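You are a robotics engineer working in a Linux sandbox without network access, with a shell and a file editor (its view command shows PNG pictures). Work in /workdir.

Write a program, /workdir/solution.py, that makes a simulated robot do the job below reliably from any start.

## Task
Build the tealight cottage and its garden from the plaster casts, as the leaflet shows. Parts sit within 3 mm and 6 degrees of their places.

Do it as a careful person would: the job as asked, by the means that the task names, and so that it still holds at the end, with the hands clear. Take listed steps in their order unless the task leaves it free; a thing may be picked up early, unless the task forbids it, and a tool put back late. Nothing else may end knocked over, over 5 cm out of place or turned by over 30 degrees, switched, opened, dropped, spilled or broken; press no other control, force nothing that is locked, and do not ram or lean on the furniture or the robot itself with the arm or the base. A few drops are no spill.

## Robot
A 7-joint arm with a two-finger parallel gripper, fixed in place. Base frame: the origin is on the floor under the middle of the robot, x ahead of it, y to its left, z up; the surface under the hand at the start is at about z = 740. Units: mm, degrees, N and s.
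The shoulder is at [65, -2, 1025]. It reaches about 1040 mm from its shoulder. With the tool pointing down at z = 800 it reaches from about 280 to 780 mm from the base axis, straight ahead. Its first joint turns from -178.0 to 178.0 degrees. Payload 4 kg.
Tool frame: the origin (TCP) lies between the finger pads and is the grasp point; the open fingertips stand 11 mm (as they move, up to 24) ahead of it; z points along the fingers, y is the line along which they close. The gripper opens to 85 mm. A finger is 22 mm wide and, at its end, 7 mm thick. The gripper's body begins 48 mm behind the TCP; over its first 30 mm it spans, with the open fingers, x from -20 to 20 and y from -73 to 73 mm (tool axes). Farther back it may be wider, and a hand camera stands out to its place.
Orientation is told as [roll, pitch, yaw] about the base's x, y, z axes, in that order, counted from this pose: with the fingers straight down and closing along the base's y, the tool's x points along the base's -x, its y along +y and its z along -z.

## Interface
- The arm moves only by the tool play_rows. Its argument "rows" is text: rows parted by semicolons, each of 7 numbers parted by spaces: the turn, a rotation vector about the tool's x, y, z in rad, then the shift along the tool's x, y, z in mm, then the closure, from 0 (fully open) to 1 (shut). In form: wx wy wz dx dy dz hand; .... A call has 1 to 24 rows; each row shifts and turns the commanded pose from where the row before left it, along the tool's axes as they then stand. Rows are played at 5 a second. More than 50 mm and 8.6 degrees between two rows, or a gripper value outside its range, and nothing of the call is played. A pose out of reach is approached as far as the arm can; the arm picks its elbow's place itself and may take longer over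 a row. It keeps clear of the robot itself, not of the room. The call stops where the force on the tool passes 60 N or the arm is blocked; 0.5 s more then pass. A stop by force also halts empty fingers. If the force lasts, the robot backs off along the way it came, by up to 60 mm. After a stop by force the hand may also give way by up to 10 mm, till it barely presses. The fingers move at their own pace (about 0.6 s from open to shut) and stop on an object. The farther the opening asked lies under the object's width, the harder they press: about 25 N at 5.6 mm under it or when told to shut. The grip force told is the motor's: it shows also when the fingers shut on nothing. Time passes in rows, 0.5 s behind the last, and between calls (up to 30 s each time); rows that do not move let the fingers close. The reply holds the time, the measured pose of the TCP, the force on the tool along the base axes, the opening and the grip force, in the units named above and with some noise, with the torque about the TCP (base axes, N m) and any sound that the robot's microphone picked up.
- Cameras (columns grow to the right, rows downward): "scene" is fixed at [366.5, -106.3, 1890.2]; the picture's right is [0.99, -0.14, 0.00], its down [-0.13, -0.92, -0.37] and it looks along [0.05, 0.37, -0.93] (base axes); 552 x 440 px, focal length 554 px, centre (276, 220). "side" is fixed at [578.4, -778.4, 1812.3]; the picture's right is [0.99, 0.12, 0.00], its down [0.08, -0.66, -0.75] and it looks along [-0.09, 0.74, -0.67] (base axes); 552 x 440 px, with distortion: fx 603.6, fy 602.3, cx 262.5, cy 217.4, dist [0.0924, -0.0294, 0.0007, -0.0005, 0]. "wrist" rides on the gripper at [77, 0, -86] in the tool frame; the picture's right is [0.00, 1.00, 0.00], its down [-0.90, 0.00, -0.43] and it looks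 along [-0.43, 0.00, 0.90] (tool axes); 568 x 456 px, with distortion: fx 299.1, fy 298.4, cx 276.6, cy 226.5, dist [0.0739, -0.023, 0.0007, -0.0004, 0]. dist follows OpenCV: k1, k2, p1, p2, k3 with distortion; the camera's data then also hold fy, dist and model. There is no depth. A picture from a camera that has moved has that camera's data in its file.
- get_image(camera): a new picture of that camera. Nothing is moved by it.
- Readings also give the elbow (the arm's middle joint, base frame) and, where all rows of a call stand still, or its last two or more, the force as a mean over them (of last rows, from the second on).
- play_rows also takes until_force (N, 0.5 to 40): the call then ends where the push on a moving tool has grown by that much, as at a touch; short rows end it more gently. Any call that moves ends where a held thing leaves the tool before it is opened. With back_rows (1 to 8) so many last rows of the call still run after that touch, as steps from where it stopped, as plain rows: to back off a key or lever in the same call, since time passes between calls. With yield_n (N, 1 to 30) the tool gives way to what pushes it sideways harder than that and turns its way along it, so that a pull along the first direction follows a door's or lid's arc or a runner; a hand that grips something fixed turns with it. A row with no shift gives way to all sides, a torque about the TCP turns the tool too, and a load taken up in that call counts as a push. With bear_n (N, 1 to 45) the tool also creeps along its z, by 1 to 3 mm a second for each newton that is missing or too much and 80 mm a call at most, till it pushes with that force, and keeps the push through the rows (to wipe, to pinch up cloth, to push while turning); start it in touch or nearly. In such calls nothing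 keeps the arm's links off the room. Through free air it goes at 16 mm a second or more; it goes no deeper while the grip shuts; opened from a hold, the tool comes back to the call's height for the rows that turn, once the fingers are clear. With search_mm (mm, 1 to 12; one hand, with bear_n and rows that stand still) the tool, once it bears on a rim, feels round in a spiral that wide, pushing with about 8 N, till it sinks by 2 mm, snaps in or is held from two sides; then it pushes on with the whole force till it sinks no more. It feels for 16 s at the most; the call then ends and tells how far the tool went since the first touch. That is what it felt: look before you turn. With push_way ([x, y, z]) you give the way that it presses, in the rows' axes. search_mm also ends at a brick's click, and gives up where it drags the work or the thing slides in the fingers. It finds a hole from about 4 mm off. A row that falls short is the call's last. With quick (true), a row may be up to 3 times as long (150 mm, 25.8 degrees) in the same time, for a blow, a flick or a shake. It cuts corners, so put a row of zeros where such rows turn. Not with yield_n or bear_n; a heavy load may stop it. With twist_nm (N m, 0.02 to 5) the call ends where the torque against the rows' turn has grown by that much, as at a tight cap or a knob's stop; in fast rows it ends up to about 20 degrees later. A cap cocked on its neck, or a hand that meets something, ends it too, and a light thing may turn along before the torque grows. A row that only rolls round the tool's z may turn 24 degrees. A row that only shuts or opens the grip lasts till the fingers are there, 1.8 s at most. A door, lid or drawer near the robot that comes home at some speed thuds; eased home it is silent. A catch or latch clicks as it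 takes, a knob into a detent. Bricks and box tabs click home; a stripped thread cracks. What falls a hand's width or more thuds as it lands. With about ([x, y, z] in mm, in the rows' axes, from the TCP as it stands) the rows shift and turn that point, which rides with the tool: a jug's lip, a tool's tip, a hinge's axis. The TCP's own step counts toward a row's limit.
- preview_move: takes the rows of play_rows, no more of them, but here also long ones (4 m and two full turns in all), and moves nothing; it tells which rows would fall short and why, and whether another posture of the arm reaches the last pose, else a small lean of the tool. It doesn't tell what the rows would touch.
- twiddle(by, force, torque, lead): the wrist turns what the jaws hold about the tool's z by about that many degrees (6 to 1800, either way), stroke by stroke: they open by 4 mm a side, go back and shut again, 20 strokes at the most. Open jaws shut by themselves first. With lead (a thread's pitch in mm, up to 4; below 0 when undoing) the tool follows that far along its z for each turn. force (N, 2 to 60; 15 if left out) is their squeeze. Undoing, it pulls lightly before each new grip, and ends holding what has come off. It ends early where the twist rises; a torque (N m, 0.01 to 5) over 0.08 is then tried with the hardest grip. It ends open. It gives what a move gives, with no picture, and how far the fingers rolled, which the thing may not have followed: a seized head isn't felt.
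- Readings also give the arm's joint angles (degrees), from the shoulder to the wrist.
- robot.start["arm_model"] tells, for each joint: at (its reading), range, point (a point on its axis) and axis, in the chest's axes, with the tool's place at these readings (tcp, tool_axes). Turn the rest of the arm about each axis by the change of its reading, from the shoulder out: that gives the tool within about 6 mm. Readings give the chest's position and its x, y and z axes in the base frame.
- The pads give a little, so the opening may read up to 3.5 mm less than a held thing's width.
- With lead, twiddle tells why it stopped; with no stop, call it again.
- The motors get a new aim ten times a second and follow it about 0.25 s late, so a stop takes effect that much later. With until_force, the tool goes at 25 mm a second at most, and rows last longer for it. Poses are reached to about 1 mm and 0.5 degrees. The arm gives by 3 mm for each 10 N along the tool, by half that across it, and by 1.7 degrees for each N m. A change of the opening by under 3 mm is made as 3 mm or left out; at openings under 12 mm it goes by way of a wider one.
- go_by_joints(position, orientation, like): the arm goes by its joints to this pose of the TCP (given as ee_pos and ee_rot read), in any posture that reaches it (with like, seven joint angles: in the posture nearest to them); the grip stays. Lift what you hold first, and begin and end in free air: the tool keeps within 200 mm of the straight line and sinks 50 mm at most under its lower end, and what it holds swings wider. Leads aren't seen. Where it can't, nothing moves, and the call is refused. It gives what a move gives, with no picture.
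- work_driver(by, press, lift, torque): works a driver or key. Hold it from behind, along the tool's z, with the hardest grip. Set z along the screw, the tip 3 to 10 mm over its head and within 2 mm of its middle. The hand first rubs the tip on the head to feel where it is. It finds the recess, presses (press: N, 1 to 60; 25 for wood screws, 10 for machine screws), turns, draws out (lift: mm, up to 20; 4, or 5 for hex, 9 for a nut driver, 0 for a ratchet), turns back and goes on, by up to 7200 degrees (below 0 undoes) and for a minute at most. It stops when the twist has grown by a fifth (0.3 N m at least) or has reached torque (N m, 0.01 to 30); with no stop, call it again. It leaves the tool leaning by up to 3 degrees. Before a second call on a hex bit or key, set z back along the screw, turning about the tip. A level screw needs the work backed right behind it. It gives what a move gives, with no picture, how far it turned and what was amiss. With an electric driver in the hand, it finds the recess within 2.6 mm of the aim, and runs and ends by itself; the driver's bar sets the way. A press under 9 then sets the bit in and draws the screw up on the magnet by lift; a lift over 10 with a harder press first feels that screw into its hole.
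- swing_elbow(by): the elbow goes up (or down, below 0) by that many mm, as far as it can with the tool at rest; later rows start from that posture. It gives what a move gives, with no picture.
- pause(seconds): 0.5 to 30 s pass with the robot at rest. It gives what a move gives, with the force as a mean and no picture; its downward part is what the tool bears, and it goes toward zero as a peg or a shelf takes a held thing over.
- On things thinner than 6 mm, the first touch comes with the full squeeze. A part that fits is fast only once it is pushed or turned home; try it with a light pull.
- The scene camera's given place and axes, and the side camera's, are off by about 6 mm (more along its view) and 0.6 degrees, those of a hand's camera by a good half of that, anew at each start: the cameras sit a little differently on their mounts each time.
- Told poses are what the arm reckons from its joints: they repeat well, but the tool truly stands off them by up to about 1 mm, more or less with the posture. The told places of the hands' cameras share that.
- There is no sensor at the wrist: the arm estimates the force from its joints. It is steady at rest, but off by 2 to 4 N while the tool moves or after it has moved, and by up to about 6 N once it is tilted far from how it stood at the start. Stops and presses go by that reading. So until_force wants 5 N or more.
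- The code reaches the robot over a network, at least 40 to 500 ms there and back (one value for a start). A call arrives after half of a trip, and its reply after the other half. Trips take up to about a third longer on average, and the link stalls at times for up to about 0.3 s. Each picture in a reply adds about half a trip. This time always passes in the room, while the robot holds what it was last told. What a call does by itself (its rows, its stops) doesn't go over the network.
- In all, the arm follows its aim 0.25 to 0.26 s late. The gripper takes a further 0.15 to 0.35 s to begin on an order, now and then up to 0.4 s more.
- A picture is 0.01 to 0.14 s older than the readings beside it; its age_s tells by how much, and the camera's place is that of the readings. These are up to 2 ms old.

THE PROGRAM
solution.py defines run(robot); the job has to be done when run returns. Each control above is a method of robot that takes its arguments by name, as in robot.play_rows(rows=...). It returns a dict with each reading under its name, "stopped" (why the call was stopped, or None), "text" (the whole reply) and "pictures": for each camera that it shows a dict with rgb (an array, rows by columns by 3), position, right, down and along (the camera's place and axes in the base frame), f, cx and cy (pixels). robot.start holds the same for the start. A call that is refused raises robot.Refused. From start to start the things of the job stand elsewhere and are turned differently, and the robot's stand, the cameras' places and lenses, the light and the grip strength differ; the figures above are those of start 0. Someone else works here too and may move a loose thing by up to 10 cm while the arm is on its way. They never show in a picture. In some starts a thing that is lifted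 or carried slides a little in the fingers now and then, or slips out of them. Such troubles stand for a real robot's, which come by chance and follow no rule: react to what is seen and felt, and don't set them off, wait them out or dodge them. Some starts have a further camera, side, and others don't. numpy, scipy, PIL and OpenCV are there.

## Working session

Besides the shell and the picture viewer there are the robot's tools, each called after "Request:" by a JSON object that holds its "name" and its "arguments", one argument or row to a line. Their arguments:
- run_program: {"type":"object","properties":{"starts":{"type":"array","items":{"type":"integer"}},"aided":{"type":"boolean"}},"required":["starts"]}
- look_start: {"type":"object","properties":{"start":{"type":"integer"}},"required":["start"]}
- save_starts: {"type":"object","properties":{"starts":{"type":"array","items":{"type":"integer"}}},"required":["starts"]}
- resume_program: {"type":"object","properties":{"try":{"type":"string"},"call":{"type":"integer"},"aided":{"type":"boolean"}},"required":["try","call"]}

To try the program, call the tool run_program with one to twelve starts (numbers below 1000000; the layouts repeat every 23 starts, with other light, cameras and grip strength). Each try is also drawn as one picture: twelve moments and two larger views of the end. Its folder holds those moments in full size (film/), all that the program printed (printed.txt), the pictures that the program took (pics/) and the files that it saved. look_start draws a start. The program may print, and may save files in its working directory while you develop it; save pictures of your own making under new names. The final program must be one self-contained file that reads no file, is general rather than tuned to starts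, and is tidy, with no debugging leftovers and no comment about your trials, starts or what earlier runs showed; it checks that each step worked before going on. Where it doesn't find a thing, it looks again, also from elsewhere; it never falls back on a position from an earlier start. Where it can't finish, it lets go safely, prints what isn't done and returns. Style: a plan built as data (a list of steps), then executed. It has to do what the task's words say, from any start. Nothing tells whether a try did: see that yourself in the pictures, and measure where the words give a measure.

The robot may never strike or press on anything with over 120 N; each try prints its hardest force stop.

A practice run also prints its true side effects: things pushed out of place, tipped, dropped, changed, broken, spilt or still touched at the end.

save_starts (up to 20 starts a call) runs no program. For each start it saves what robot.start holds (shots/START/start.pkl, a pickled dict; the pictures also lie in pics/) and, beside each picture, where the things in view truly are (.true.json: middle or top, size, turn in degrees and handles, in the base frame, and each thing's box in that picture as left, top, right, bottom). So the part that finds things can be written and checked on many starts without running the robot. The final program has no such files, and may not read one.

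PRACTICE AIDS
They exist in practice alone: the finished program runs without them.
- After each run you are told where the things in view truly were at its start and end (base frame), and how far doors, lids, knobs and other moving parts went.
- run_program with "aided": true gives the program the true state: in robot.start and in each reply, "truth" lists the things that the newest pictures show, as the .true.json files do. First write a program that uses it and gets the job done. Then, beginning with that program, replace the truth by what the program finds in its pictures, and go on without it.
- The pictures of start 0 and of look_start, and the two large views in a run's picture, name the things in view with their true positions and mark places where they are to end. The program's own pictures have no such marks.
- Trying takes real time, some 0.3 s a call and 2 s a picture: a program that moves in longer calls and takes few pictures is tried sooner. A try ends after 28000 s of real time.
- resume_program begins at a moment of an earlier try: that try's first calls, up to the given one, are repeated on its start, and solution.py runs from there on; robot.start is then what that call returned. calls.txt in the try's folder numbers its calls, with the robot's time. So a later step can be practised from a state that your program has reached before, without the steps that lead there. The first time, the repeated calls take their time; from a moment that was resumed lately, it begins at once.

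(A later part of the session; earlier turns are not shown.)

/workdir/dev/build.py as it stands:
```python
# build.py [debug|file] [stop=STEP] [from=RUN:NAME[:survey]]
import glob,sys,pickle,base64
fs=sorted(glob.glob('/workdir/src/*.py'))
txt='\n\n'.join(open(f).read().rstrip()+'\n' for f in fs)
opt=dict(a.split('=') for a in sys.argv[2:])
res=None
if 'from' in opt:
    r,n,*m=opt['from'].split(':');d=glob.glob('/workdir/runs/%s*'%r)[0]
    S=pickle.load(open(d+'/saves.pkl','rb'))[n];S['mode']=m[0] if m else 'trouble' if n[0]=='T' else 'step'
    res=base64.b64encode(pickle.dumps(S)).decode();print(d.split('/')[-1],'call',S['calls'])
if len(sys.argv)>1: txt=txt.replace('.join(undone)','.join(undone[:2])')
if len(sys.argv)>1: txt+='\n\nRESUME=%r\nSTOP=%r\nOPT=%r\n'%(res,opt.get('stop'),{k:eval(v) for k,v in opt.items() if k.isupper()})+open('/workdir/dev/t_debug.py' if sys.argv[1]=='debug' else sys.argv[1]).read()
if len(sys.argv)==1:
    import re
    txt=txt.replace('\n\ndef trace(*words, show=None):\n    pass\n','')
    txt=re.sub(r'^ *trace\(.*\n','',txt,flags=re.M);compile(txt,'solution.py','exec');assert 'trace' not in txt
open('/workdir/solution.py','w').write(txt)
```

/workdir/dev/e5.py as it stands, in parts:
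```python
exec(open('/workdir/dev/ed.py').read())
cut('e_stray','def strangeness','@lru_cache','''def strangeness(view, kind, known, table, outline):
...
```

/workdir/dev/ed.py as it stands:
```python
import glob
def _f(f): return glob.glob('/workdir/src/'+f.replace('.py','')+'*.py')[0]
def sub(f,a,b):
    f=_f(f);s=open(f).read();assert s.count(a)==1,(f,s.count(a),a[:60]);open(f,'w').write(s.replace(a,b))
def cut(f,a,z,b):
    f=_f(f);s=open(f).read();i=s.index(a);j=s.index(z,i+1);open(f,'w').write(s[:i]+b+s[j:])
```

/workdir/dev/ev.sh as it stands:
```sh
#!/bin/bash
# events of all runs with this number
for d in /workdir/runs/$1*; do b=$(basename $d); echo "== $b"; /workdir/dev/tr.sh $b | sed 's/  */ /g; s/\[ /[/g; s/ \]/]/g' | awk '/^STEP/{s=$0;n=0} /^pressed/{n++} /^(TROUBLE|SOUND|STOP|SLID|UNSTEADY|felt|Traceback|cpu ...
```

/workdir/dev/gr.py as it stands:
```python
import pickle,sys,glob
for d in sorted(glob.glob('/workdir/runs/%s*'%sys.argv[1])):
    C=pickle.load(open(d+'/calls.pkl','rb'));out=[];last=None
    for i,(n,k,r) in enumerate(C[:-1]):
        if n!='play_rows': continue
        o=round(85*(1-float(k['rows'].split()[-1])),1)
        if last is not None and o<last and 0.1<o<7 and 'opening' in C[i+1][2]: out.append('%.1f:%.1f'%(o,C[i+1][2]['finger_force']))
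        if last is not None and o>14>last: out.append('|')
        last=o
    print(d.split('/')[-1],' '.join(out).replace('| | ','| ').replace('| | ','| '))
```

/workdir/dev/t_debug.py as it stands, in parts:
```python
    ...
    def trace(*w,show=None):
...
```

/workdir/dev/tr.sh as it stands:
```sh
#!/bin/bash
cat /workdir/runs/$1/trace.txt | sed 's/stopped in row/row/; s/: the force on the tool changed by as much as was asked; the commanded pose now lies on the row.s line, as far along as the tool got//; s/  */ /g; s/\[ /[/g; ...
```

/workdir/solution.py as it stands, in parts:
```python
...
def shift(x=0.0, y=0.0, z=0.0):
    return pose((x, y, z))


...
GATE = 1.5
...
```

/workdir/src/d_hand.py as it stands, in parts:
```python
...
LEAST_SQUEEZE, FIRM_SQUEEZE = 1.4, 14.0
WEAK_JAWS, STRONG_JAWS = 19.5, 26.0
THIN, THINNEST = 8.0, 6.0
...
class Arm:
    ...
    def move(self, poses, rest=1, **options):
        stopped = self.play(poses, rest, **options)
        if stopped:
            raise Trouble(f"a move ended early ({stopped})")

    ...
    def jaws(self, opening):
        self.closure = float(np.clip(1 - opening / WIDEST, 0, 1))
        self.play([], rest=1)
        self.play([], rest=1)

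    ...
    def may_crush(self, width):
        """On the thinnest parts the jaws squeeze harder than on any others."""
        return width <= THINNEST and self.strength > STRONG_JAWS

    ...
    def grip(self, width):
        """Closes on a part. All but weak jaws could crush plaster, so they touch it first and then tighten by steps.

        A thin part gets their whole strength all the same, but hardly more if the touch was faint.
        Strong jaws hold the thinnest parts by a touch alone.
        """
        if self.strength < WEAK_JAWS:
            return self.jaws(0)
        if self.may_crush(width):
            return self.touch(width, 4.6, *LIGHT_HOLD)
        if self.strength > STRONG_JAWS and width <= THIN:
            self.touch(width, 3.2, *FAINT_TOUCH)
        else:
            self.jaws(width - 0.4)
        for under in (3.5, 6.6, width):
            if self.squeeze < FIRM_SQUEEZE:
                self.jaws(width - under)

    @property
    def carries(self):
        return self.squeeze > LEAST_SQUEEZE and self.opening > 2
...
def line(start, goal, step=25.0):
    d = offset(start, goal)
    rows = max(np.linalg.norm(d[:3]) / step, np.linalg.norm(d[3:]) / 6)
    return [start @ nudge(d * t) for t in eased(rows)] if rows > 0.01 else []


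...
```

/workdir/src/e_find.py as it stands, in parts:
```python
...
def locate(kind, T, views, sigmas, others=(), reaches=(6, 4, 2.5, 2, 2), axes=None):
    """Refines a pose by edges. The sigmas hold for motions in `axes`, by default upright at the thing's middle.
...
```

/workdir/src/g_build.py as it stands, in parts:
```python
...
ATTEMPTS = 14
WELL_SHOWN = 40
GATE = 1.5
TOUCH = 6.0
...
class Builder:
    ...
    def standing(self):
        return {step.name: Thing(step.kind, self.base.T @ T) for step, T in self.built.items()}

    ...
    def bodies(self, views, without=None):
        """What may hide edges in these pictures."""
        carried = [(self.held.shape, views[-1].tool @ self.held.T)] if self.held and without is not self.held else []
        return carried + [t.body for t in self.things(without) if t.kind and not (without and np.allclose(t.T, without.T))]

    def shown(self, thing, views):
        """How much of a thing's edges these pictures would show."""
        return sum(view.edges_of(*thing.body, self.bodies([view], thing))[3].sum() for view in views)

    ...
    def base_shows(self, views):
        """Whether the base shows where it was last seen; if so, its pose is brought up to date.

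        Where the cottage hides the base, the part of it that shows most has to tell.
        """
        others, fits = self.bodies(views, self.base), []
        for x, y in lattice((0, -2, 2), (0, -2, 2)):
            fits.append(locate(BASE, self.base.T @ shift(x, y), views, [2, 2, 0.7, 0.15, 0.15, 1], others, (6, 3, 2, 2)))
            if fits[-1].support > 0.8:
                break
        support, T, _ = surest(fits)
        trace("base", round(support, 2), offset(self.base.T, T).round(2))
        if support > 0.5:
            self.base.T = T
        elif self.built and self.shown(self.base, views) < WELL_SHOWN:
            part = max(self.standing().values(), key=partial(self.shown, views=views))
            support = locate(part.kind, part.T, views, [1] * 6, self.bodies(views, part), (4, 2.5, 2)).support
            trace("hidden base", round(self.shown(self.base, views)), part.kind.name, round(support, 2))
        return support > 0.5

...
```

```bash
cd /workdir && python3 - <<'E'
exec(open('dev/ed.py').read())
sub('g_build','''        elif self.built and self.shown(self.base, views) < WELL_SHOWN:
            part = max(self.standing().values(), key=partial(self.shown, views=views))
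            support = locate(part.kind, part.T, views, [1] * 6, self.bodies(views, part), (4, 2.5, 2)).support
            trace("hidden base", round(self.shown(self.base, views)), part.kind.name, round(support, 2))
''','')
sub('g_build','''        others, fits = self.bodies(views, self.base), []
''','''        if self.built and self.shown(self.base, views) < BARELY_SHOWN:
            part = max(self.standing().values(), key=partial(self.shown, views=views))
            trace("hidden base", round(self.shown(self.base, views)), part.kind.name)
            return locate(part.kind, part.T, views, [1] * 6, self.bodies(views, part), (4, 2.5, 2)).support > 0.5
        others, fits = self.bodies(views, self.base), []
''')
sub('g_build','WELL_SHOWN = 40\n','BARELY_SHOWN, WELL_SHOWN = 20, 40\n')
sub('d_hand','WEAK_JAWS, STRONG_JAWS = 19.5, 26.0','WEAK_JAWS, STRONG_JAWS, STRONGEST_JAWS = 19.5, 26.0, 31.5')
sub('d_hand','''        Strong jaws hold the thinnest parts by a touch alone.
''','''        Where even that is too much, they hold it by a touch alone.
''')
sub('d_hand','''        if self.may_crush(width):
            return self.touch''','''        if self.may_crush(width) or self.strength > STRONGEST_JAWS and width <= THIN:
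            return self.touch''')
sub('d_hand','''            self.jaws(width - 0.4)
        for under in (3.5, 6.6, width):
            if self.squeeze < FIRM_SQUEEZE:
''','''            self.jaws(width - 0.4)
        self.tighten(width)

    def tighten(self, width):
        for under in (3.5, 6.6, width):
            if self.squeeze < FIRM_SQUEEZE and not self.may_crush(width):
''')
E
grep -n "if miss @ way < near_enough" -B10 -A4 src/g_build.py
```

```text
479-            start, left = arm.pose, (arm.pose[:3, 3] - seat[:3, 3]) @ way - max(drop, 0.4)
480-            depths = sorted({*np.arange(1, min(left, 5.5)), *np.arange(8, left - 6, 4),
481-                             *np.arange(left, max(left - 4.5, 5.5), -1), left})
482-            arm.play([shift(*-way * depth) @ start for depth in depths], rest=1, until_force=TOUCH)
483-            miss = (apply(arm.pose, points[:4]) - apply(seat, points[:4])).mean(0)
484-            trace("pressed", "-", arm.force, miss @ self.base.T[:3, :3], "depth", step.depth)
485-            if attempt and miss @ way > max(near_enough, step.depth - 4):
486-                arm.play([], rest=2, bear_n=TOUCH, search_mm=2, push_way=(-way @ arm.pose[:3, :3]).tolist())
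487-                miss = (apply(arm.pose, points[:4]) - apply(seat, points[:4])).mean(0)
488-                trace("felt", "-", arm.force, miss @ self.base.T[:3, :3], "depth", step.depth)
489:            if miss @ way < near_enough:
490-                return
491-            arm.move(line(arm.pose, shift(*way * (step.depth + GATE + 2 - miss @ way)) @ arm.pose, 6), rest=2)
492-        raise Trouble("it does not go in")
493-
```

```bash
cd /workdir && python3 - <<'E'
exec(open('dev/ed.py').read())
sub('g_build','''                return
            arm.move(line(arm.pose, shift(*way * (step.depth + GATE + 2''','''                return
            arm.tighten(self.held.grasp.width)
            arm.move(line(arm.pose, shift(*way * (step.depth + GATE + 2''')
E
sed -n 215,252p src/d_hand.py; python3 dev/build.py debug stop="left gable"; grep -n "STOP\b\|'stop'" solution.py | head
```

```text
        self.jaws(0)
        self.strength = self.squeeze
        self.jaws(WIDEST)

    def may_crush(self, width):
        """On the thinnest parts the jaws squeeze harder than on any others."""
        return width <= THINNEST and self.strength > STRONG_JAWS

    def touch(self, width, run_up, least, most):
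        """Closes just onto a part, over again till the pads press as wanted; the jaws stop a little differently each time."""
        under = 0.3
        for _ in range(30):
            self.jaws(width + run_up)
            self.jaws(width - under)
            if least < self.squeeze < most:
                return
            under = min(under + 0.05, 0.9) if self.squeeze <= least else 0.3

    def grip(self, width):
        """Closes on a part. All but weak jaws could crush plaster, so they touch it first and then tighten by steps.

        A thin part gets their whole strength all the same, but hardly more if the touch was faint.
        Where even that is too much, they hold it by a touch alone.
        """
        if self.strength < WEAK_JAWS:
            return self.jaws(0)
        if self.may_crush(width) or self.strength > STRONGEST_JAWS and width <= THIN:
            return self.touch(width, 4.6, *LIGHT_HOLD)
        if self.strength > STRONG_JAWS and width <= THIN:
            self.touch(width, 3.2, *FAINT_TOUCH)
        else:
            self.jaws(width - 0.4)
        self.tighten(width)

    def tighten(self, width):
        for under in (3.5, 6.6, width):
            if self.squeeze < FIRM_SQUEEZE and not self.may_crush(width):
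                self.jaws(width - under)
2380:STOP='left gable'
2428:        if step.name==STOP: raise KeyboardInterrupt
2448:                if r.get('stopped') and 'as much as was asked' not in r['stopped']: lines.append('STOP @%d '%state['calls']+r['stopped'])
```

```bash
cd /workdir && python3 dev/gr.py 052
```

```text
052_start1 | 6.5:1.9 6.5:3.8 | 6.5:5.4 | 6.5:4.7 | 6.5:4.2 | |
052_start109 | 6.5:1.2 6.5:3.6 6.5:4.0 | 6.5:5.4 | 6.5:4.6 | 6.5:5.5 | 6.5:4.7 | 6.5:1.2 6.5:3.7 | 6.5:4.0 |
052_start110 | 6.5:0.0 6.5:2.2 6.5:4.0 | 6.5:4.5 | 6.5:4.6 | 6.5:3.9 | 5.7:1.6 5.6:0.2 5.6:0.0 5.5:0.0 5.5:4.0 | 5.7:0.2 5.6:0.0 5.6:0.1 5.5:4.7 | 5.7:0.0 5.6:2.3 5.6:0.2 5.5:0.0 5.5:0.0 5.4:1.4 5.4:0.1 5.4:0.0 5.3:0.2 | 5.7:1.2 5.6:0.1 5.6:0.1 5.5:0.0 5.5:4.7 | 5.7:3.8 |
052_start116 | 6.5:0.2 6.5:3.1 6.5:4.1 | 6.5:0.1 6.5:0.0 6.5:2.9 6.4:3.9 | 6.5:4.5 | 6.5:3.9 | |
052_start13 | 6.5:0.2 6.5:3.0 6.5:4.2 | 6.5:4.5 | 6.5:4.1 | 6.5:4.6 | 5.6:2.2 5.5:0.2 5.5:0.1 5.4:1.8 5.4:0.0 5.4:0.0 5.3:6.0 | 5.7:2.2 5.6:0.4 5.6:0.1 5.5:0.1 5.5:3.5 5.4:0.0 5.4:0.0 5.4:0.1 5.3:5.2 |
052_start22 | 6.5:1.1 6.5:3.4 6.5:4.2 | 6.5:4.8 | 6.5:4.5 | 6.5:4.3 | 5.7:1.5 5.6:0.0 5.6:0.0 5.5:0.1 5.5:3.5 5.4:0.7 5.4:0.0 5.4:0.0 5.3:5.0 |
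052_start27 | 6.5:0.6 6.5:3.3 6.5:3.9 | 6.5:5.0 | 6.5:3.9 | 6.5:0.1 6.5:0.2 6.5:2.4 6.4:4.0 | 5.7:2.3 5.6:1.1 5.6:3.7 | 5.7:0.2 5.6:0.1 5.6:0.1 5.5:5.2 |
052_start34 | 6.5:0.9 6.5:3.2 6.5:3.9 | 6.5:5.0 | 6.5:4.0 | 6.5:3.9 | |
052_start43 | 6.5:0.1 6.5:2.4 6.5:3.7 | 6.5:5.0 | 6.5:4.5 | 6.5:3.9 | |
052_start46 | 6.5:0.3 6.5:2.8 6.5:3.5 6.4:4.3 | 6.5:0.0 6.5:0.1 6.5:2.9 6.4:3.6 6.4:4.1 | 6.5:4.1 | 6.5:3.9 | |
052_start49 | 6.5:0.3 6.5:2.9 6.5:5.0 | 6.5:0.0 6.5:0.0 6.5:2.6 6.4:4.6 | 6.5:4.9 | 6.5:4.5 | 5.6:0.0 5.5:3.1 5.5:0.5 5.4:0.1 5.4:0.0 5.4:0.0 5.3:4.7 | 5.7:1.2 5.6:0.7 5.6:0.0 5.5:0.1 5.5:0.0 5.4:4.0 | 5.7:0.0 5.6:0.0 5.6:0.0 5.5:6.0 |
052_start9 | 6.5:0.1 6.5:2.4 6.5:4.5 | 6.5:5.1 | 6.5:5.5 | 6.5:4.0 | 5.7:2.8 5.6:0.0 5.6:0.0 5.5:0.0 5.5:3.8 | 5.7:0.9 5.6:0.1 5.6:0.0 5.5:2.6 5.5:0.4 5.4:0.1 5.4:0.1 5.4:5.2 |
```

Request:
{"name": "run_program", "arguments": {
  "starts": [120,67,49,109,72,64,78,83]
}}

```text
start 120: the program ran to its end; ended at 610 s after 358 calls; force stops 0; side effects: none; picture: runs/061_start120/film.png
truly, at the start (base frame, mm): garden base middle [544.0, 471.0, 748.0], turned -36.0 degrees; battery tealight middle [758.0, 384.0, 757.0], turned 90.0 degrees; corner post middle [93.0, 611.0, 776.0], turned -170.0 degrees; corner post middle [297.0, 367.0, 776.0], turned 122.0 degrees; corner post middle [214.0, 571.0, 776.0], turned 39.0 degrees; corner post middle [116.0, 518.0, 776.0], turned -162.0 degrees; picket fence middle [272.0, 455.0, 764.0], turned -36.0 degrees; picket fence middle [295.0, 487.0, 764.0], turned -36.0 degrees; side wall middle [319.0, 520.0, 776.0], turned -36.0 degrees; side wall middle [343.0, 552.0, 776.0], turned -36.0 degrees; door wall middle [366.0, 584.0, 776.0], turned -36.0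 degrees; window wall middle [390.0, 617.0, 776.0], turned -36.0 degrees; cottage gable middle [189.0, 659.0, 770.0], turned -34.0 degrees; roof slab middle [592.0, 166.0, 754.0], turned 61.0 degrees; chimney pot middle [676.0, 21.0, 752.0], turned 71.0 degrees; potted fir middle [904.0, 287.0, 769.0], turned -36.0 degrees
truly, at the end (base frame, mm): garden base middle [544.0, 471.0, 748.0], turned -36.0 degrees; battery tealight middle [558.0, 490.0, 767.0], turned 84.0 degrees; corner post middle [616.0, 487.0, 783.0], turned 143.0 degrees; corner post middle [578.0, 435.0, 783.0], turned 53.0 degrees; corner post middle [500.0, 492.0, 783.0], turned -35.0 degrees; corner post middle [538.0, 544.0, 783.0], turned -126.0 degrees; picket fence middle [272.0, 455.0, 764.0], turned -36.0 degrees; picket fence middle [295.0, 487.0, 764.0], turned -36.0 degrees; side wall middle [597.0, 461.0, 784.0], turned -126.0 degrees; side wall middle [519.0, 518.0, 784.0], turned -126.0 degrees; door wall middle [539.0, 464.0, 784.0], turned -36.0 degrees; window wall middle [576.0, 516.0, 784.0], turned 144.0 degrees; cottage gable middle [519.0, 518.0, 842.0], turned -37.0 degrees; roof slab middle [592.0, 166.0, 754.0], turned 61.0 degrees; chimney pot middle [676.0, 21.0, 752.0], turned 71.0 degrees; potted fir middle [904.0, 287.0, 769.0], turned -36.0 degrees
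built 10 N 32.9 presses 10

start 67: the program ran to its end; ended at 605 s after 338 calls; force stops 0; side effects: none; picture: runs/061_start67/film.png
truly, at the start (base frame, mm): garden base middle [455.0, 351.0, 748.0], turned -78.0 degrees; battery tealight middle [667.0, 41.0, 757.0], turned -148.0 degrees; corner post middle [251.0, 303.0, 776.0], turned 109.0 degrees; corner post middle [53.0, 508.0, 776.0], turned -154.0 degrees; corner post middle [136.0, 653.0, 776.0], turned 148.0 degrees; corner post middle [260.0, 728.0, 776.0], turned -173.0 degrees; picket fence middle [172.0, 376.0, 764.0], turned -41.0 degrees; picket fence middle [199.0, 406.0, 764.0], turned -41.0 degrees; side wall middle [225.0, 436.0, 776.0], turned -41.0 degrees; side wall middle [252.0, 466.0, 776.0], turned -41.0 degrees; door wall middle [278.0, 496.0, 776.0], turned -41.0 degrees; window wall middle [305.0, 526.0, 776.0], turned -41.0 degrees; cottage gable middle [106.0, 530.0, 770.0], turned -116.0 degrees; roof slab middle [690.0, 164.0, 754.0], turned -50.0 degrees; chimney pot middle [444.0, 83.0, 752.0], turned -160.0 degrees; potted fir middle [566.0, 24.0, 769.0], turned 134.0 degrees
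truly, at the end (base frame, mm): garden base middle [455.0, 351.0, 748.0], turned -78.0 degrees; battery tealight middle [478.0, 356.0, 767.0], turned -151.0 degrees; corner post middle [519.0, 315.0, 783.0], turned 103.0 degrees; corner post middle [456.0, 302.0, 783.0], turned 12.0 degrees; corner post middle [436.0, 396.0, 783.0], turned -78.0 degrees; corner post middle [499.0, 409.0, 783.0], turned -168.0 degrees; picket fence middle [172.0, 376.0, 764.0], turned -42.0 degrees; picket fence middle [199.0, 406.0, 764.0], turned -42.0 degrees; side wall middle [487.0, 309.0, 784.0], turned -168.0 degrees; side wall middle [468.0, 402.0, 784.0], turned -168.0 degrees; door wall middle [447.0, 348.0, 784.0], turned 102.0 degrees; window wall middle [509.0, 363.0, 784.0], turned -78.0 degrees; cottage gable middle [106.0, 530.0, 770.0], turned -116.0 degrees; roof slab middle [690.0, 164.0, 754.0], turned -50.0 degrees; chimney pot middle [444.0, 83.0, 752.0], turned -160.0 degrees; potted fir middle [566.0, 24.0, 769.0], turned 134.0 degrees
built 10 N 35.5 presses 10

start 49: the program ran to its end; ended at 669 s after 333 calls; force stops 0; side effects: none; picture: runs/061_start49/film.png
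truly, at the start (base frame, mm): garden base middle [476.0, 466.0, 748.0], turned -44.0 degrees; battery tealight middle [857.0, 176.0, 757.0], turned 168.0 degrees; corner post middle [74.0, 611.0, 776.0], turned -146.0 degrees; corner post middle [344.0, 281.0, 776.0], turned 151.0 degrees; corner post middle [257.0, 378.0, 776.0], turned -31.0 degrees; corner post middle [214.0, 703.0, 776.0], turned 115.0 degrees; picket fence middle [182.0, 455.0, 764.0], turned -48.0 degrees; picket fence middle [212.0, 481.0, 764.0], turned -48.0 degrees; side wall middle [242.0, 508.0, 776.0], turned -48.0 degrees; side wall middle [272.0, 535.0, 776.0], turned -48.0 degrees; door wall middle [302.0, 561.0, 776.0], turned -48.0 degrees; window wall middle [332.0, 588.0, 776.0], turned -48.0 degrees; cottage gable middle [324.0, 743.0, 770.0], turned 87.0 degrees; roof slab middle [639.0, 271.0, 754.0], turned 163.0 degrees; chimney pot middle [444.0, 235.0, 752.0], turned -47.0 degrees; potted fir middle [375.0, 383.0, 769.0], turned 21.0 degrees
truly, at the end (base frame, mm): garden base middle [476.0, 466.0, 748.0], turned -44.0 degrees; battery tealight middle [492.0, 483.0, 767.0], turned 169.0 degrees; corner post middle [549.0, 472.0, 783.0], turned 135.0 degrees; corner post middle [435.0, 493.0, 783.0], turned -44.0 degrees; corner post middle [504.0, 426.0, 783.0], turned 46.0 degrees; corner post middle [479.0, 539.0, 783.0], turned -133.0 degrees; picket fence middle [182.0, 455.0, 764.0], turned -48.0 degrees; picket fence middle [212.0, 481.0, 764.0], turned -48.0 degrees; side wall middle [457.0, 516.0, 784.0], turned 46.0 degrees; side wall middle [526.0, 449.0, 784.0], turned 46.0 degrees; door wall middle [469.0, 460.0, 784.0], turned -44.0 degrees; window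 wall middle [513.0, 506.0, 784.0], turned -44.0 degrees; cottage gable middle [324.0, 743.0, 770.0], turned 87.0 degrees; roof slab middle [639.0, 271.0, 754.0], turned 163.0 degrees; chimney pot middle [444.0, 235.0, 752.0], turned -47.0 degrees; potted fir middle [375.0, 383.0, 769.0], turned 21.0 degrees
built 10 N 35.0 presses 10

start 109: the program ran to its end; ended at 645 s after 351 calls; force stops 0; side effects: none; picture: runs/061_start109/film.png
truly, at the start (base frame, mm): garden base middle [452.0, 225.0, 748.0], turned -133.0 degrees; battery tealight middle [669.0, 271.0, 757.0], turned -16.0 degrees; corner post middle [286.0, 450.0, 776.0], turned -14.0 degrees; corner post middle [519.0, 355.0, 776.0], turned -107.0 degrees; corner post middle [600.0, 305.0, 776.0], turned -88.0 degrees; corner post middle [504.0, 482.0, 776.0], turned -29.0 degrees; picket fence middle [282.0, 289.0, 764.0], turned -43.0 degrees; picket fence middle [309.0, 318.0, 764.0], turned -43.0 degrees; side wall middle [336.0, 348.0, 776.0], turned -43.0 degrees; side wall middle [363.0, 377.0, 776.0], turned -43.0 degrees; door wall middle [391.0, 406.0, 776.0], turned -43.0 degrees; window wall middle [418.0, 435.0, 776.0], turned -43.0 degrees; cottage gable middle [233.0, 259.0, 770.0], turned 44.0 degrees; roof slab middle [563.0, 21.0, 754.0], turned 105.0 degrees; chimney pot middle [776.0, 3.0, 752.0], turned 89.0 degrees; potted fir middle [653.0, -88.0, 769.0], turned -14.0 degrees
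truly, at the end (base frame, mm): garden base middle [452.0, 225.0, 748.0], turned -133.0 degrees; battery tealight middle [468.0, 209.0, 767.0], turned -12.0 degrees; corner post middle [459.0, 152.0, 783.0], turned 47.0 degrees; corner post middle [478.0, 266.0, 783.0], turned -133.0 degrees; corner post middle [525.0, 222.0, 783.0], turned 137.0 degrees; corner post middle [412.0, 196.0, 783.0], turned -43.0 degrees; picket fence middle [282.0, 289.0, 764.0], turned -43.0 degrees; picket fence middle [309.0, 318.0, 764.0], turned -43.0 degrees; side wall middle [436.0, 174.0, 784.0], turned -43.0 degrees; side wall middle [502.0, 244.0, 784.0], turned -43.0 degrees; door wall middle [445.0, 231.0, 784.0], turned -133.0 degrees; window wall middle [492.0, 187.0, 784.0], turned -133.0 degrees; cottage gable middle [233.0, 259.0, 770.0], turned 44.0 degrees; roof slab middle [563.0, 21.0, 754.0], turned 105.0 degrees; chimney pot middle [776.0, 3.0, 752.0], turned 89.0 degrees; potted fir middle [653.0, -88.0, 769.0], turned -14.0 degrees
built 10 N 34.2 presses 10

start 72: the program ran to its end; ended at 892 s after 472 calls; force stops 0; side effects: none; picture: runs/061_start72/film.png
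truly, at the start (base frame, mm): garden base middle [476.0, 466.0, 748.0], turned -44.0 degrees; battery tealight middle [857.0, 176.0, 757.0], turned 168.0 degrees; corner post middle [74.0, 611.0, 776.0], turned -146.0 degrees; corner post middle [344.0, 281.0, 776.0], turned 151.0 degrees; corner post middle [257.0, 378.0, 776.0], turned -31.0 degrees; corner post middle [214.0, 703.0, 776.0], turned 115.0 degrees; picket fence middle [182.0, 455.0, 764.0], turned -48.0 degrees; picket fence middle [212.0, 481.0, 764.0], turned -48.0 degrees; side wall middle [242.0, 508.0, 776.0], turned -48.0 degrees; side wall middle [272.0, 535.0, 776.0], turned -48.0 degrees; door wall middle [302.0, 561.0, 776.0], turned -48.0 degrees; window wall middle [332.0, 588.0, 776.0], turned -48.0 degrees; cottage gable middle [324.0, 743.0, 770.0], turned 87.0 degrees; roof slab middle [639.0, 271.0, 754.0], turned 163.0 degrees; chimney pot middle [444.0, 235.0, 752.0], turned -47.0 degrees; potted fir middle [375.0, 383.0, 769.0], turned 21.0 degrees
truly, at the end (base frame, mm): garden base middle [476.0, 466.0, 748.0], turned -44.0 degrees; battery tealight middle [492.0, 483.0, 767.0], turned 170.0 degrees; corner post middle [504.0, 426.0, 783.0], turned 47.0 degrees; corner post middle [435.0, 492.0, 783.0], turned -44.0 degrees; corner post middle [549.0, 473.0, 783.0], turned 136.0 degrees; corner post middle [479.0, 539.0, 783.0], turned -134.0 degrees; picket fence middle [182.0, 455.0, 764.0], turned -48.0 degrees; picket fence middle [212.0, 481.0, 764.0], turned -48.0 degrees; side wall middle [457.0, 515.0, 784.0], turned -134.0 degrees; side wall middle [527.0, 449.0, 784.0], turned 46.0 degrees; door wall middle [470.0, 459.0, 784.0], turned -44.0 degrees; window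 wall middle [514.0, 506.0, 784.0], turned -44.0 degrees; cottage gable middle [324.0, 743.0, 770.0], turned 87.0 degrees; roof slab middle [639.0, 271.0, 754.0], turned 163.0 degrees; chimney pot middle [444.0, 235.0, 752.0], turned -47.0 degrees; potted fir middle [375.0, 383.0, 769.0], turned 21.0 degrees
built 10 N 31.5 presses 10

start 64: the program ran to its end; ended at 646 s after 340 calls; force stops 0; side effects: none; picture: runs/061_start64/film.png
truly, at the start (base frame, mm): garden base middle [451.0, 343.0, 748.0], turned -41.0 degrees; battery tealight middle [291.0, 271.0, 757.0], turned -89.0 degrees; corner post middle [351.0, 235.0, 776.0], turned 32.0 degrees; corner post middle [185.0, 565.0, 776.0], turned -1.0 degrees; corner post middle [439.0, 555.0, 776.0], turned -142.0 degrees; corner post middle [138.0, 489.0, 776.0], turned 113.0 degrees; picket fence middle [226.0, 403.0, 764.0], turned -50.0 degrees; picket fence middle [257.0, 429.0, 764.0], turned -50.0 degrees; side wall middle [288.0, 454.0, 776.0], turned -50.0 degrees; side wall middle [319.0, 480.0, 776.0], turned -50.0 degrees; door wall middle [350.0, 505.0, 776.0], turned -50.0 degrees; window wall middle [381.0, 531.0, 776.0], turned -50.0 degrees; cottage gable middle [51.0, 511.0, 770.0], turned 51.0 degrees; roof slab middle [401.0, 145.0, 754.0], turned -14.0 degrees; chimney pot middle [792.0, 78.0, 752.0], turned 7.0 degrees; potted fir middle [770.0, 25.0, 769.0], turned -152.0 degrees
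truly, at the end (base frame, mm): garden base middle [451.0, 343.0, 748.0], turned -41.0 degrees; battery tealight middle [467.0, 361.0, 767.0], turned -84.0 degrees; corner post middle [452.0, 416.0, 783.0], turned -131.0 degrees; corner post middle [409.0, 367.0, 783.0], turned -42.0 degrees; corner post middle [481.0, 304.0, 783.0], turned 48.0 degrees; corner post middle [524.0, 352.0, 783.0], turned 139.0 degrees; picket fence middle [226.0, 403.0, 764.0], turned -50.0 degrees; picket fence middle [257.0, 429.0, 764.0], turned -50.0 degrees; side wall middle [503.0, 328.0, 784.0], turned 49.0 degrees; side wall middle [431.0, 392.0, 784.0], turned -131.0 degrees; door wall middle [446.0, 336.0, 784.0], turned -41.0 degrees; window wall middle [488.0, 384.0, 784.0], turned -41.0 degrees; cottage gable middle [431.0, 391.0, 842.0], turned 139.0 degrees; roof slab middle [401.0, 145.0, 754.0], turned -14.0 degrees; chimney pot middle [792.0, 78.0, 752.0], turned 7.0 degrees; potted fir middle [770.0, 25.0, 769.0], turned -152.0 degrees
built 10 N 33.0 presses 10

start 78: the program ran to its end; ended at 602 s after 360 calls; force stops 0; side effects: none; picture: runs/061_start78/film.png
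truly, at the start (base frame, mm): garden base middle [494.0, 355.0, 748.0], turned -49.0 degrees; battery tealight middle [409.0, 238.0, 757.0], turned -141.0 degrees; corner post middle [567.0, 199.0, 776.0], turned -87.0 degrees; corner post middle [452.0, 751.0, 776.0], turned -20.0 degrees; corner post middle [281.0, 599.0, 776.0], turned -136.0 degrees; corner post middle [335.0, 261.0, 776.0], turned 162.0 degrees; picket fence middle [301.0, 463.0, 764.0], turned -55.0 degrees; picket fence middle [334.0, 486.0, 764.0], turned -55.0 degrees; side wall middle [366.0, 509.0, 776.0], turned -55.0 degrees; side wall middle [399.0, 532.0, 776.0], turned -55.0 degrees; door wall middle [432.0, 555.0, 776.0], turned -55.0 degrees; window wall middle [465.0, 578.0, 776.0], turned -55.0 degrees; cottage gable middle [159.0, 622.0, 770.0], turned 88.0 degrees; roof slab middle [680.0, 236.0, 754.0], turned -115.0 degrees; chimney pot middle [711.0, 105.0, 752.0], turned -112.0 degrees; potted fir middle [880.0, 229.0, 769.0], turned 136.0 degrees
truly, at the end (base frame, mm): garden base middle [494.0, 355.0, 748.0], turned -49.0 degrees; battery tealight middle [511.0, 371.0, 767.0], turned -144.0 degrees; corner post middle [518.0, 313.0, 783.0], turned 40.0 degrees; corner post middle [503.0, 428.0, 783.0], turned -138.0 degrees; corner post middle [455.0, 385.0, 783.0], turned -49.0 degrees; corner post middle [567.0, 355.0, 783.0], turned 131.0 degrees; picket fence middle [301.0, 463.0, 764.0], turned -55.0 degrees; picket fence middle [334.0, 486.0, 764.0], turned -55.0 degrees; side wall middle [543.0, 334.0, 784.0], turned 41.0 degrees; side wall middle [479.0, 406.0, 784.0], turned -139.0 degrees; door wall middle [487.0, 349.0, 784.0], turned -48.0 degrees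; window wall middle [535.0, 391.0, 784.0], turned -49.0 degrees; cottage gable middle [479.0, 406.0, 842.0], turned 131.0 degrees; roof slab middle [680.0, 236.0, 754.0], turned -115.0 degrees; chimney pot middle [711.0, 105.0, 752.0], turned -112.0 degrees; potted fir middle [880.0, 229.0, 769.0], turned 136.0 degrees
built 10 N 33.7 presses 10

start 83: the program ran to its end; ended at 573 s after 329 calls; force stops 0; side effects: none; picture: runs/061_start83/film.png
truly, at the start (base frame, mm): garden base middle [391.0, 327.0, 748.0], turned -43.0 degrees; battery tealight middle [475.0, 428.0, 757.0], turned -130.0 degrees; corner post middle [384.0, 592.0, 776.0], turned 154.0 degrees; corner post middle [136.0, 510.0, 776.0], turned 59.0 degrees; corner post middle [102.0, 603.0, 776.0], turned 17.0 degrees; corner post middle [223.0, 285.0, 776.0], turned -59.0 degrees; picket fence middle [207.0, 390.0, 764.0], turned -33.0 degrees; picket fence middle [229.0, 424.0, 764.0], turned -33.0 degrees; side wall middle [251.0, 457.0, 776.0], turned -33.0 degrees; side wall middle [273.0, 491.0, 776.0], turned -33.0 degrees; door wall middle [295.0, 524.0, 776.0], turned -33.0 degrees; window wall middle [317.0, 558.0, 776.0], turned -33.0 degrees; cottage gable middle [58.0, 488.0, 770.0], turned 27.0 degrees; roof slab middle [455.0, 100.0, 754.0], turned 130.0 degrees; chimney pot middle [544.0, -67.0, 752.0], turned -153.0 degrees; potted fir middle [641.0, 78.0, 769.0], turned 85.0 degrees
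truly, at the end (base frame, mm): garden base middle [391.0, 327.0, 748.0], turned -43.0 degrees; battery tealight middle [407.0, 343.0, 767.0], turned -129.0 degrees; corner post middle [464.0, 334.0, 783.0], turned 137.0 degrees; corner post middle [420.0, 287.0, 783.0], turned 47.0 degrees; corner post middle [350.0, 353.0, 783.0], turned -42.0 degrees; corner post middle [394.0, 400.0, 783.0], turned -133.0 degrees; picket fence middle [207.0, 390.0, 764.0], turned -33.0 degrees; picket fence middle [229.0, 424.0, 764.0], turned -33.0 degrees; side wall middle [371.0, 376.0, 784.0], turned 47.0 degrees; side wall middle [442.0, 311.0, 784.0], turned 47.0 degrees; door wall middle [385.0, 319.0, 784.0], turned -43.0 degrees; window wall middle [429.0, 367.0, 784.0], turned -43.0 degrees; cottage gable middle [372.0, 377.0, 842.0], turned -43.0 degrees; roof slab middle [455.0, 100.0, 754.0], turned 130.0 degrees; chimney pot middle [544.0, -67.0, 752.0], turned -153.0 degrees; potted fir middle [641.0, 78.0, 769.0], turned 85.0 degrees
built 10 N 35.9 presses 10
```

```bash
cd /workdir && dev/ev.sh 061 | grep -v "hold SLID" ; python3 dev/gr.py 061
```

```text
== 061_start109
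STEP tealight @50
STEP back left post @169
STEP left gable @320
   cpu 76
== 061_start120
STEP front right post @111
STEP window wall @209
   grasp True 2.3 6.85 lean 10 11 tips 0 3
STEP left gable @329
   cpu 74
== 061_start49
STEP front left post @75
STEP left gable @307
   cpu 69
== 061_start64
STEP door wall @294
STEP left gable @314
   cpu 66
== 061_start67
STEP left gable @313
   cpu 61
== 061_start72
STEP left gable @442
   cpu 67
== 061_start78
STEP left gable @327
   cpu 80
== 061_start83
STEP tealight @53
STEP back left post @165
STEP left gable @304
   cpu 70
061_start109 | 6.5:1.1 6.5:3.1 6.5:4.7 | 6.5:5.5 | 6.5:5.1 | 6.5:4.0 |
061_start120 | 6.5:1.6 6.5:4.1 | 6.5:5.1 | 6.5:5.0 | 6.5:4.7 |
061_start49 | 6.5:0.1 6.5:3.5 6.5:5.0 | 6.5:5.4 | 6.5:5.3 | 6.5:4.5 |
061_start64 | 6.5:0.1 6.5:2.9 6.5:4.0 | 6.5:0.0 6.5:0.1 6.5:2.5 6.4:4.7 | 6.5:4.1 | 6.5:4.5 |
061_start67 | 6.5:0.3 6.5:3.0 6.5:4.3 | 6.5:5.5 | 6.5:5.0 | 6.5:4.5 |
061_start72 | 6.5:2.7 6.5:4.6 6.5:4.2 6.5:4.3 6.5:5.0 6.5:4.4 6.5:0.1 6.5:4.7 6.5:3.3 6.5:5.6 6.5:5.0 6.5:0.2 6.5:3.3 6.5:4.0 6.5:0.0 6.5:0.1 6.5:1.3 3.3:35.8 | 6.5:2.8 6.5:5.6 6.5:0.0 6.5:0.0 6.5:3.4 6.5:2.9 6.5:4.4 6.5:0.1 6.5:1.4 3.3:19.8 | 6.5:1.0 3.3:19.3 | 6.5:3.9 6.5:0.4 6.5:3.9 6.5:0.1 6.5:0.1 6.5:0.4 6.4:1.6 3.3:35.3 |
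061_start78 | 6.5:0.2 6.5:3.6 6.5:4.1 | 6.5:5.1 | 6.5:4.4 | 6.5:4.7 |
061_start83 | 6.5:1.0 6.5:3.8 | 6.5:5.5 | 6.5:5.5 | 6.5:4.6 |
```

```bash
cd /workdir && python3 - <<'E'
exec(open('dev/ed.py').read())
sub('d_hand','''    def tighten(self, width):
''','''    def tighten(self, width):
        """Makes a light hold firm, unless that would crush the part."""
''')
E
python3 dev/build.py && python3 dev/lint.py; cp solution.py dev/clean_062.py; grep -n "trace\|open(\|pickle\|import " solution.py
```

```text
unused local __init__ layer
attrs never read set()
lines 2348 longest 130 over 130: 0
11:import contextlib
12:import itertools
13:from collections import Counter, namedtuple
14:from functools import cached_property, lru_cache, partial
16:import cv2
17:import numpy as np
18:from scipy.spatial import ConvexHull, cKDTree
19:from scipy.spatial.transform import Rotation
```

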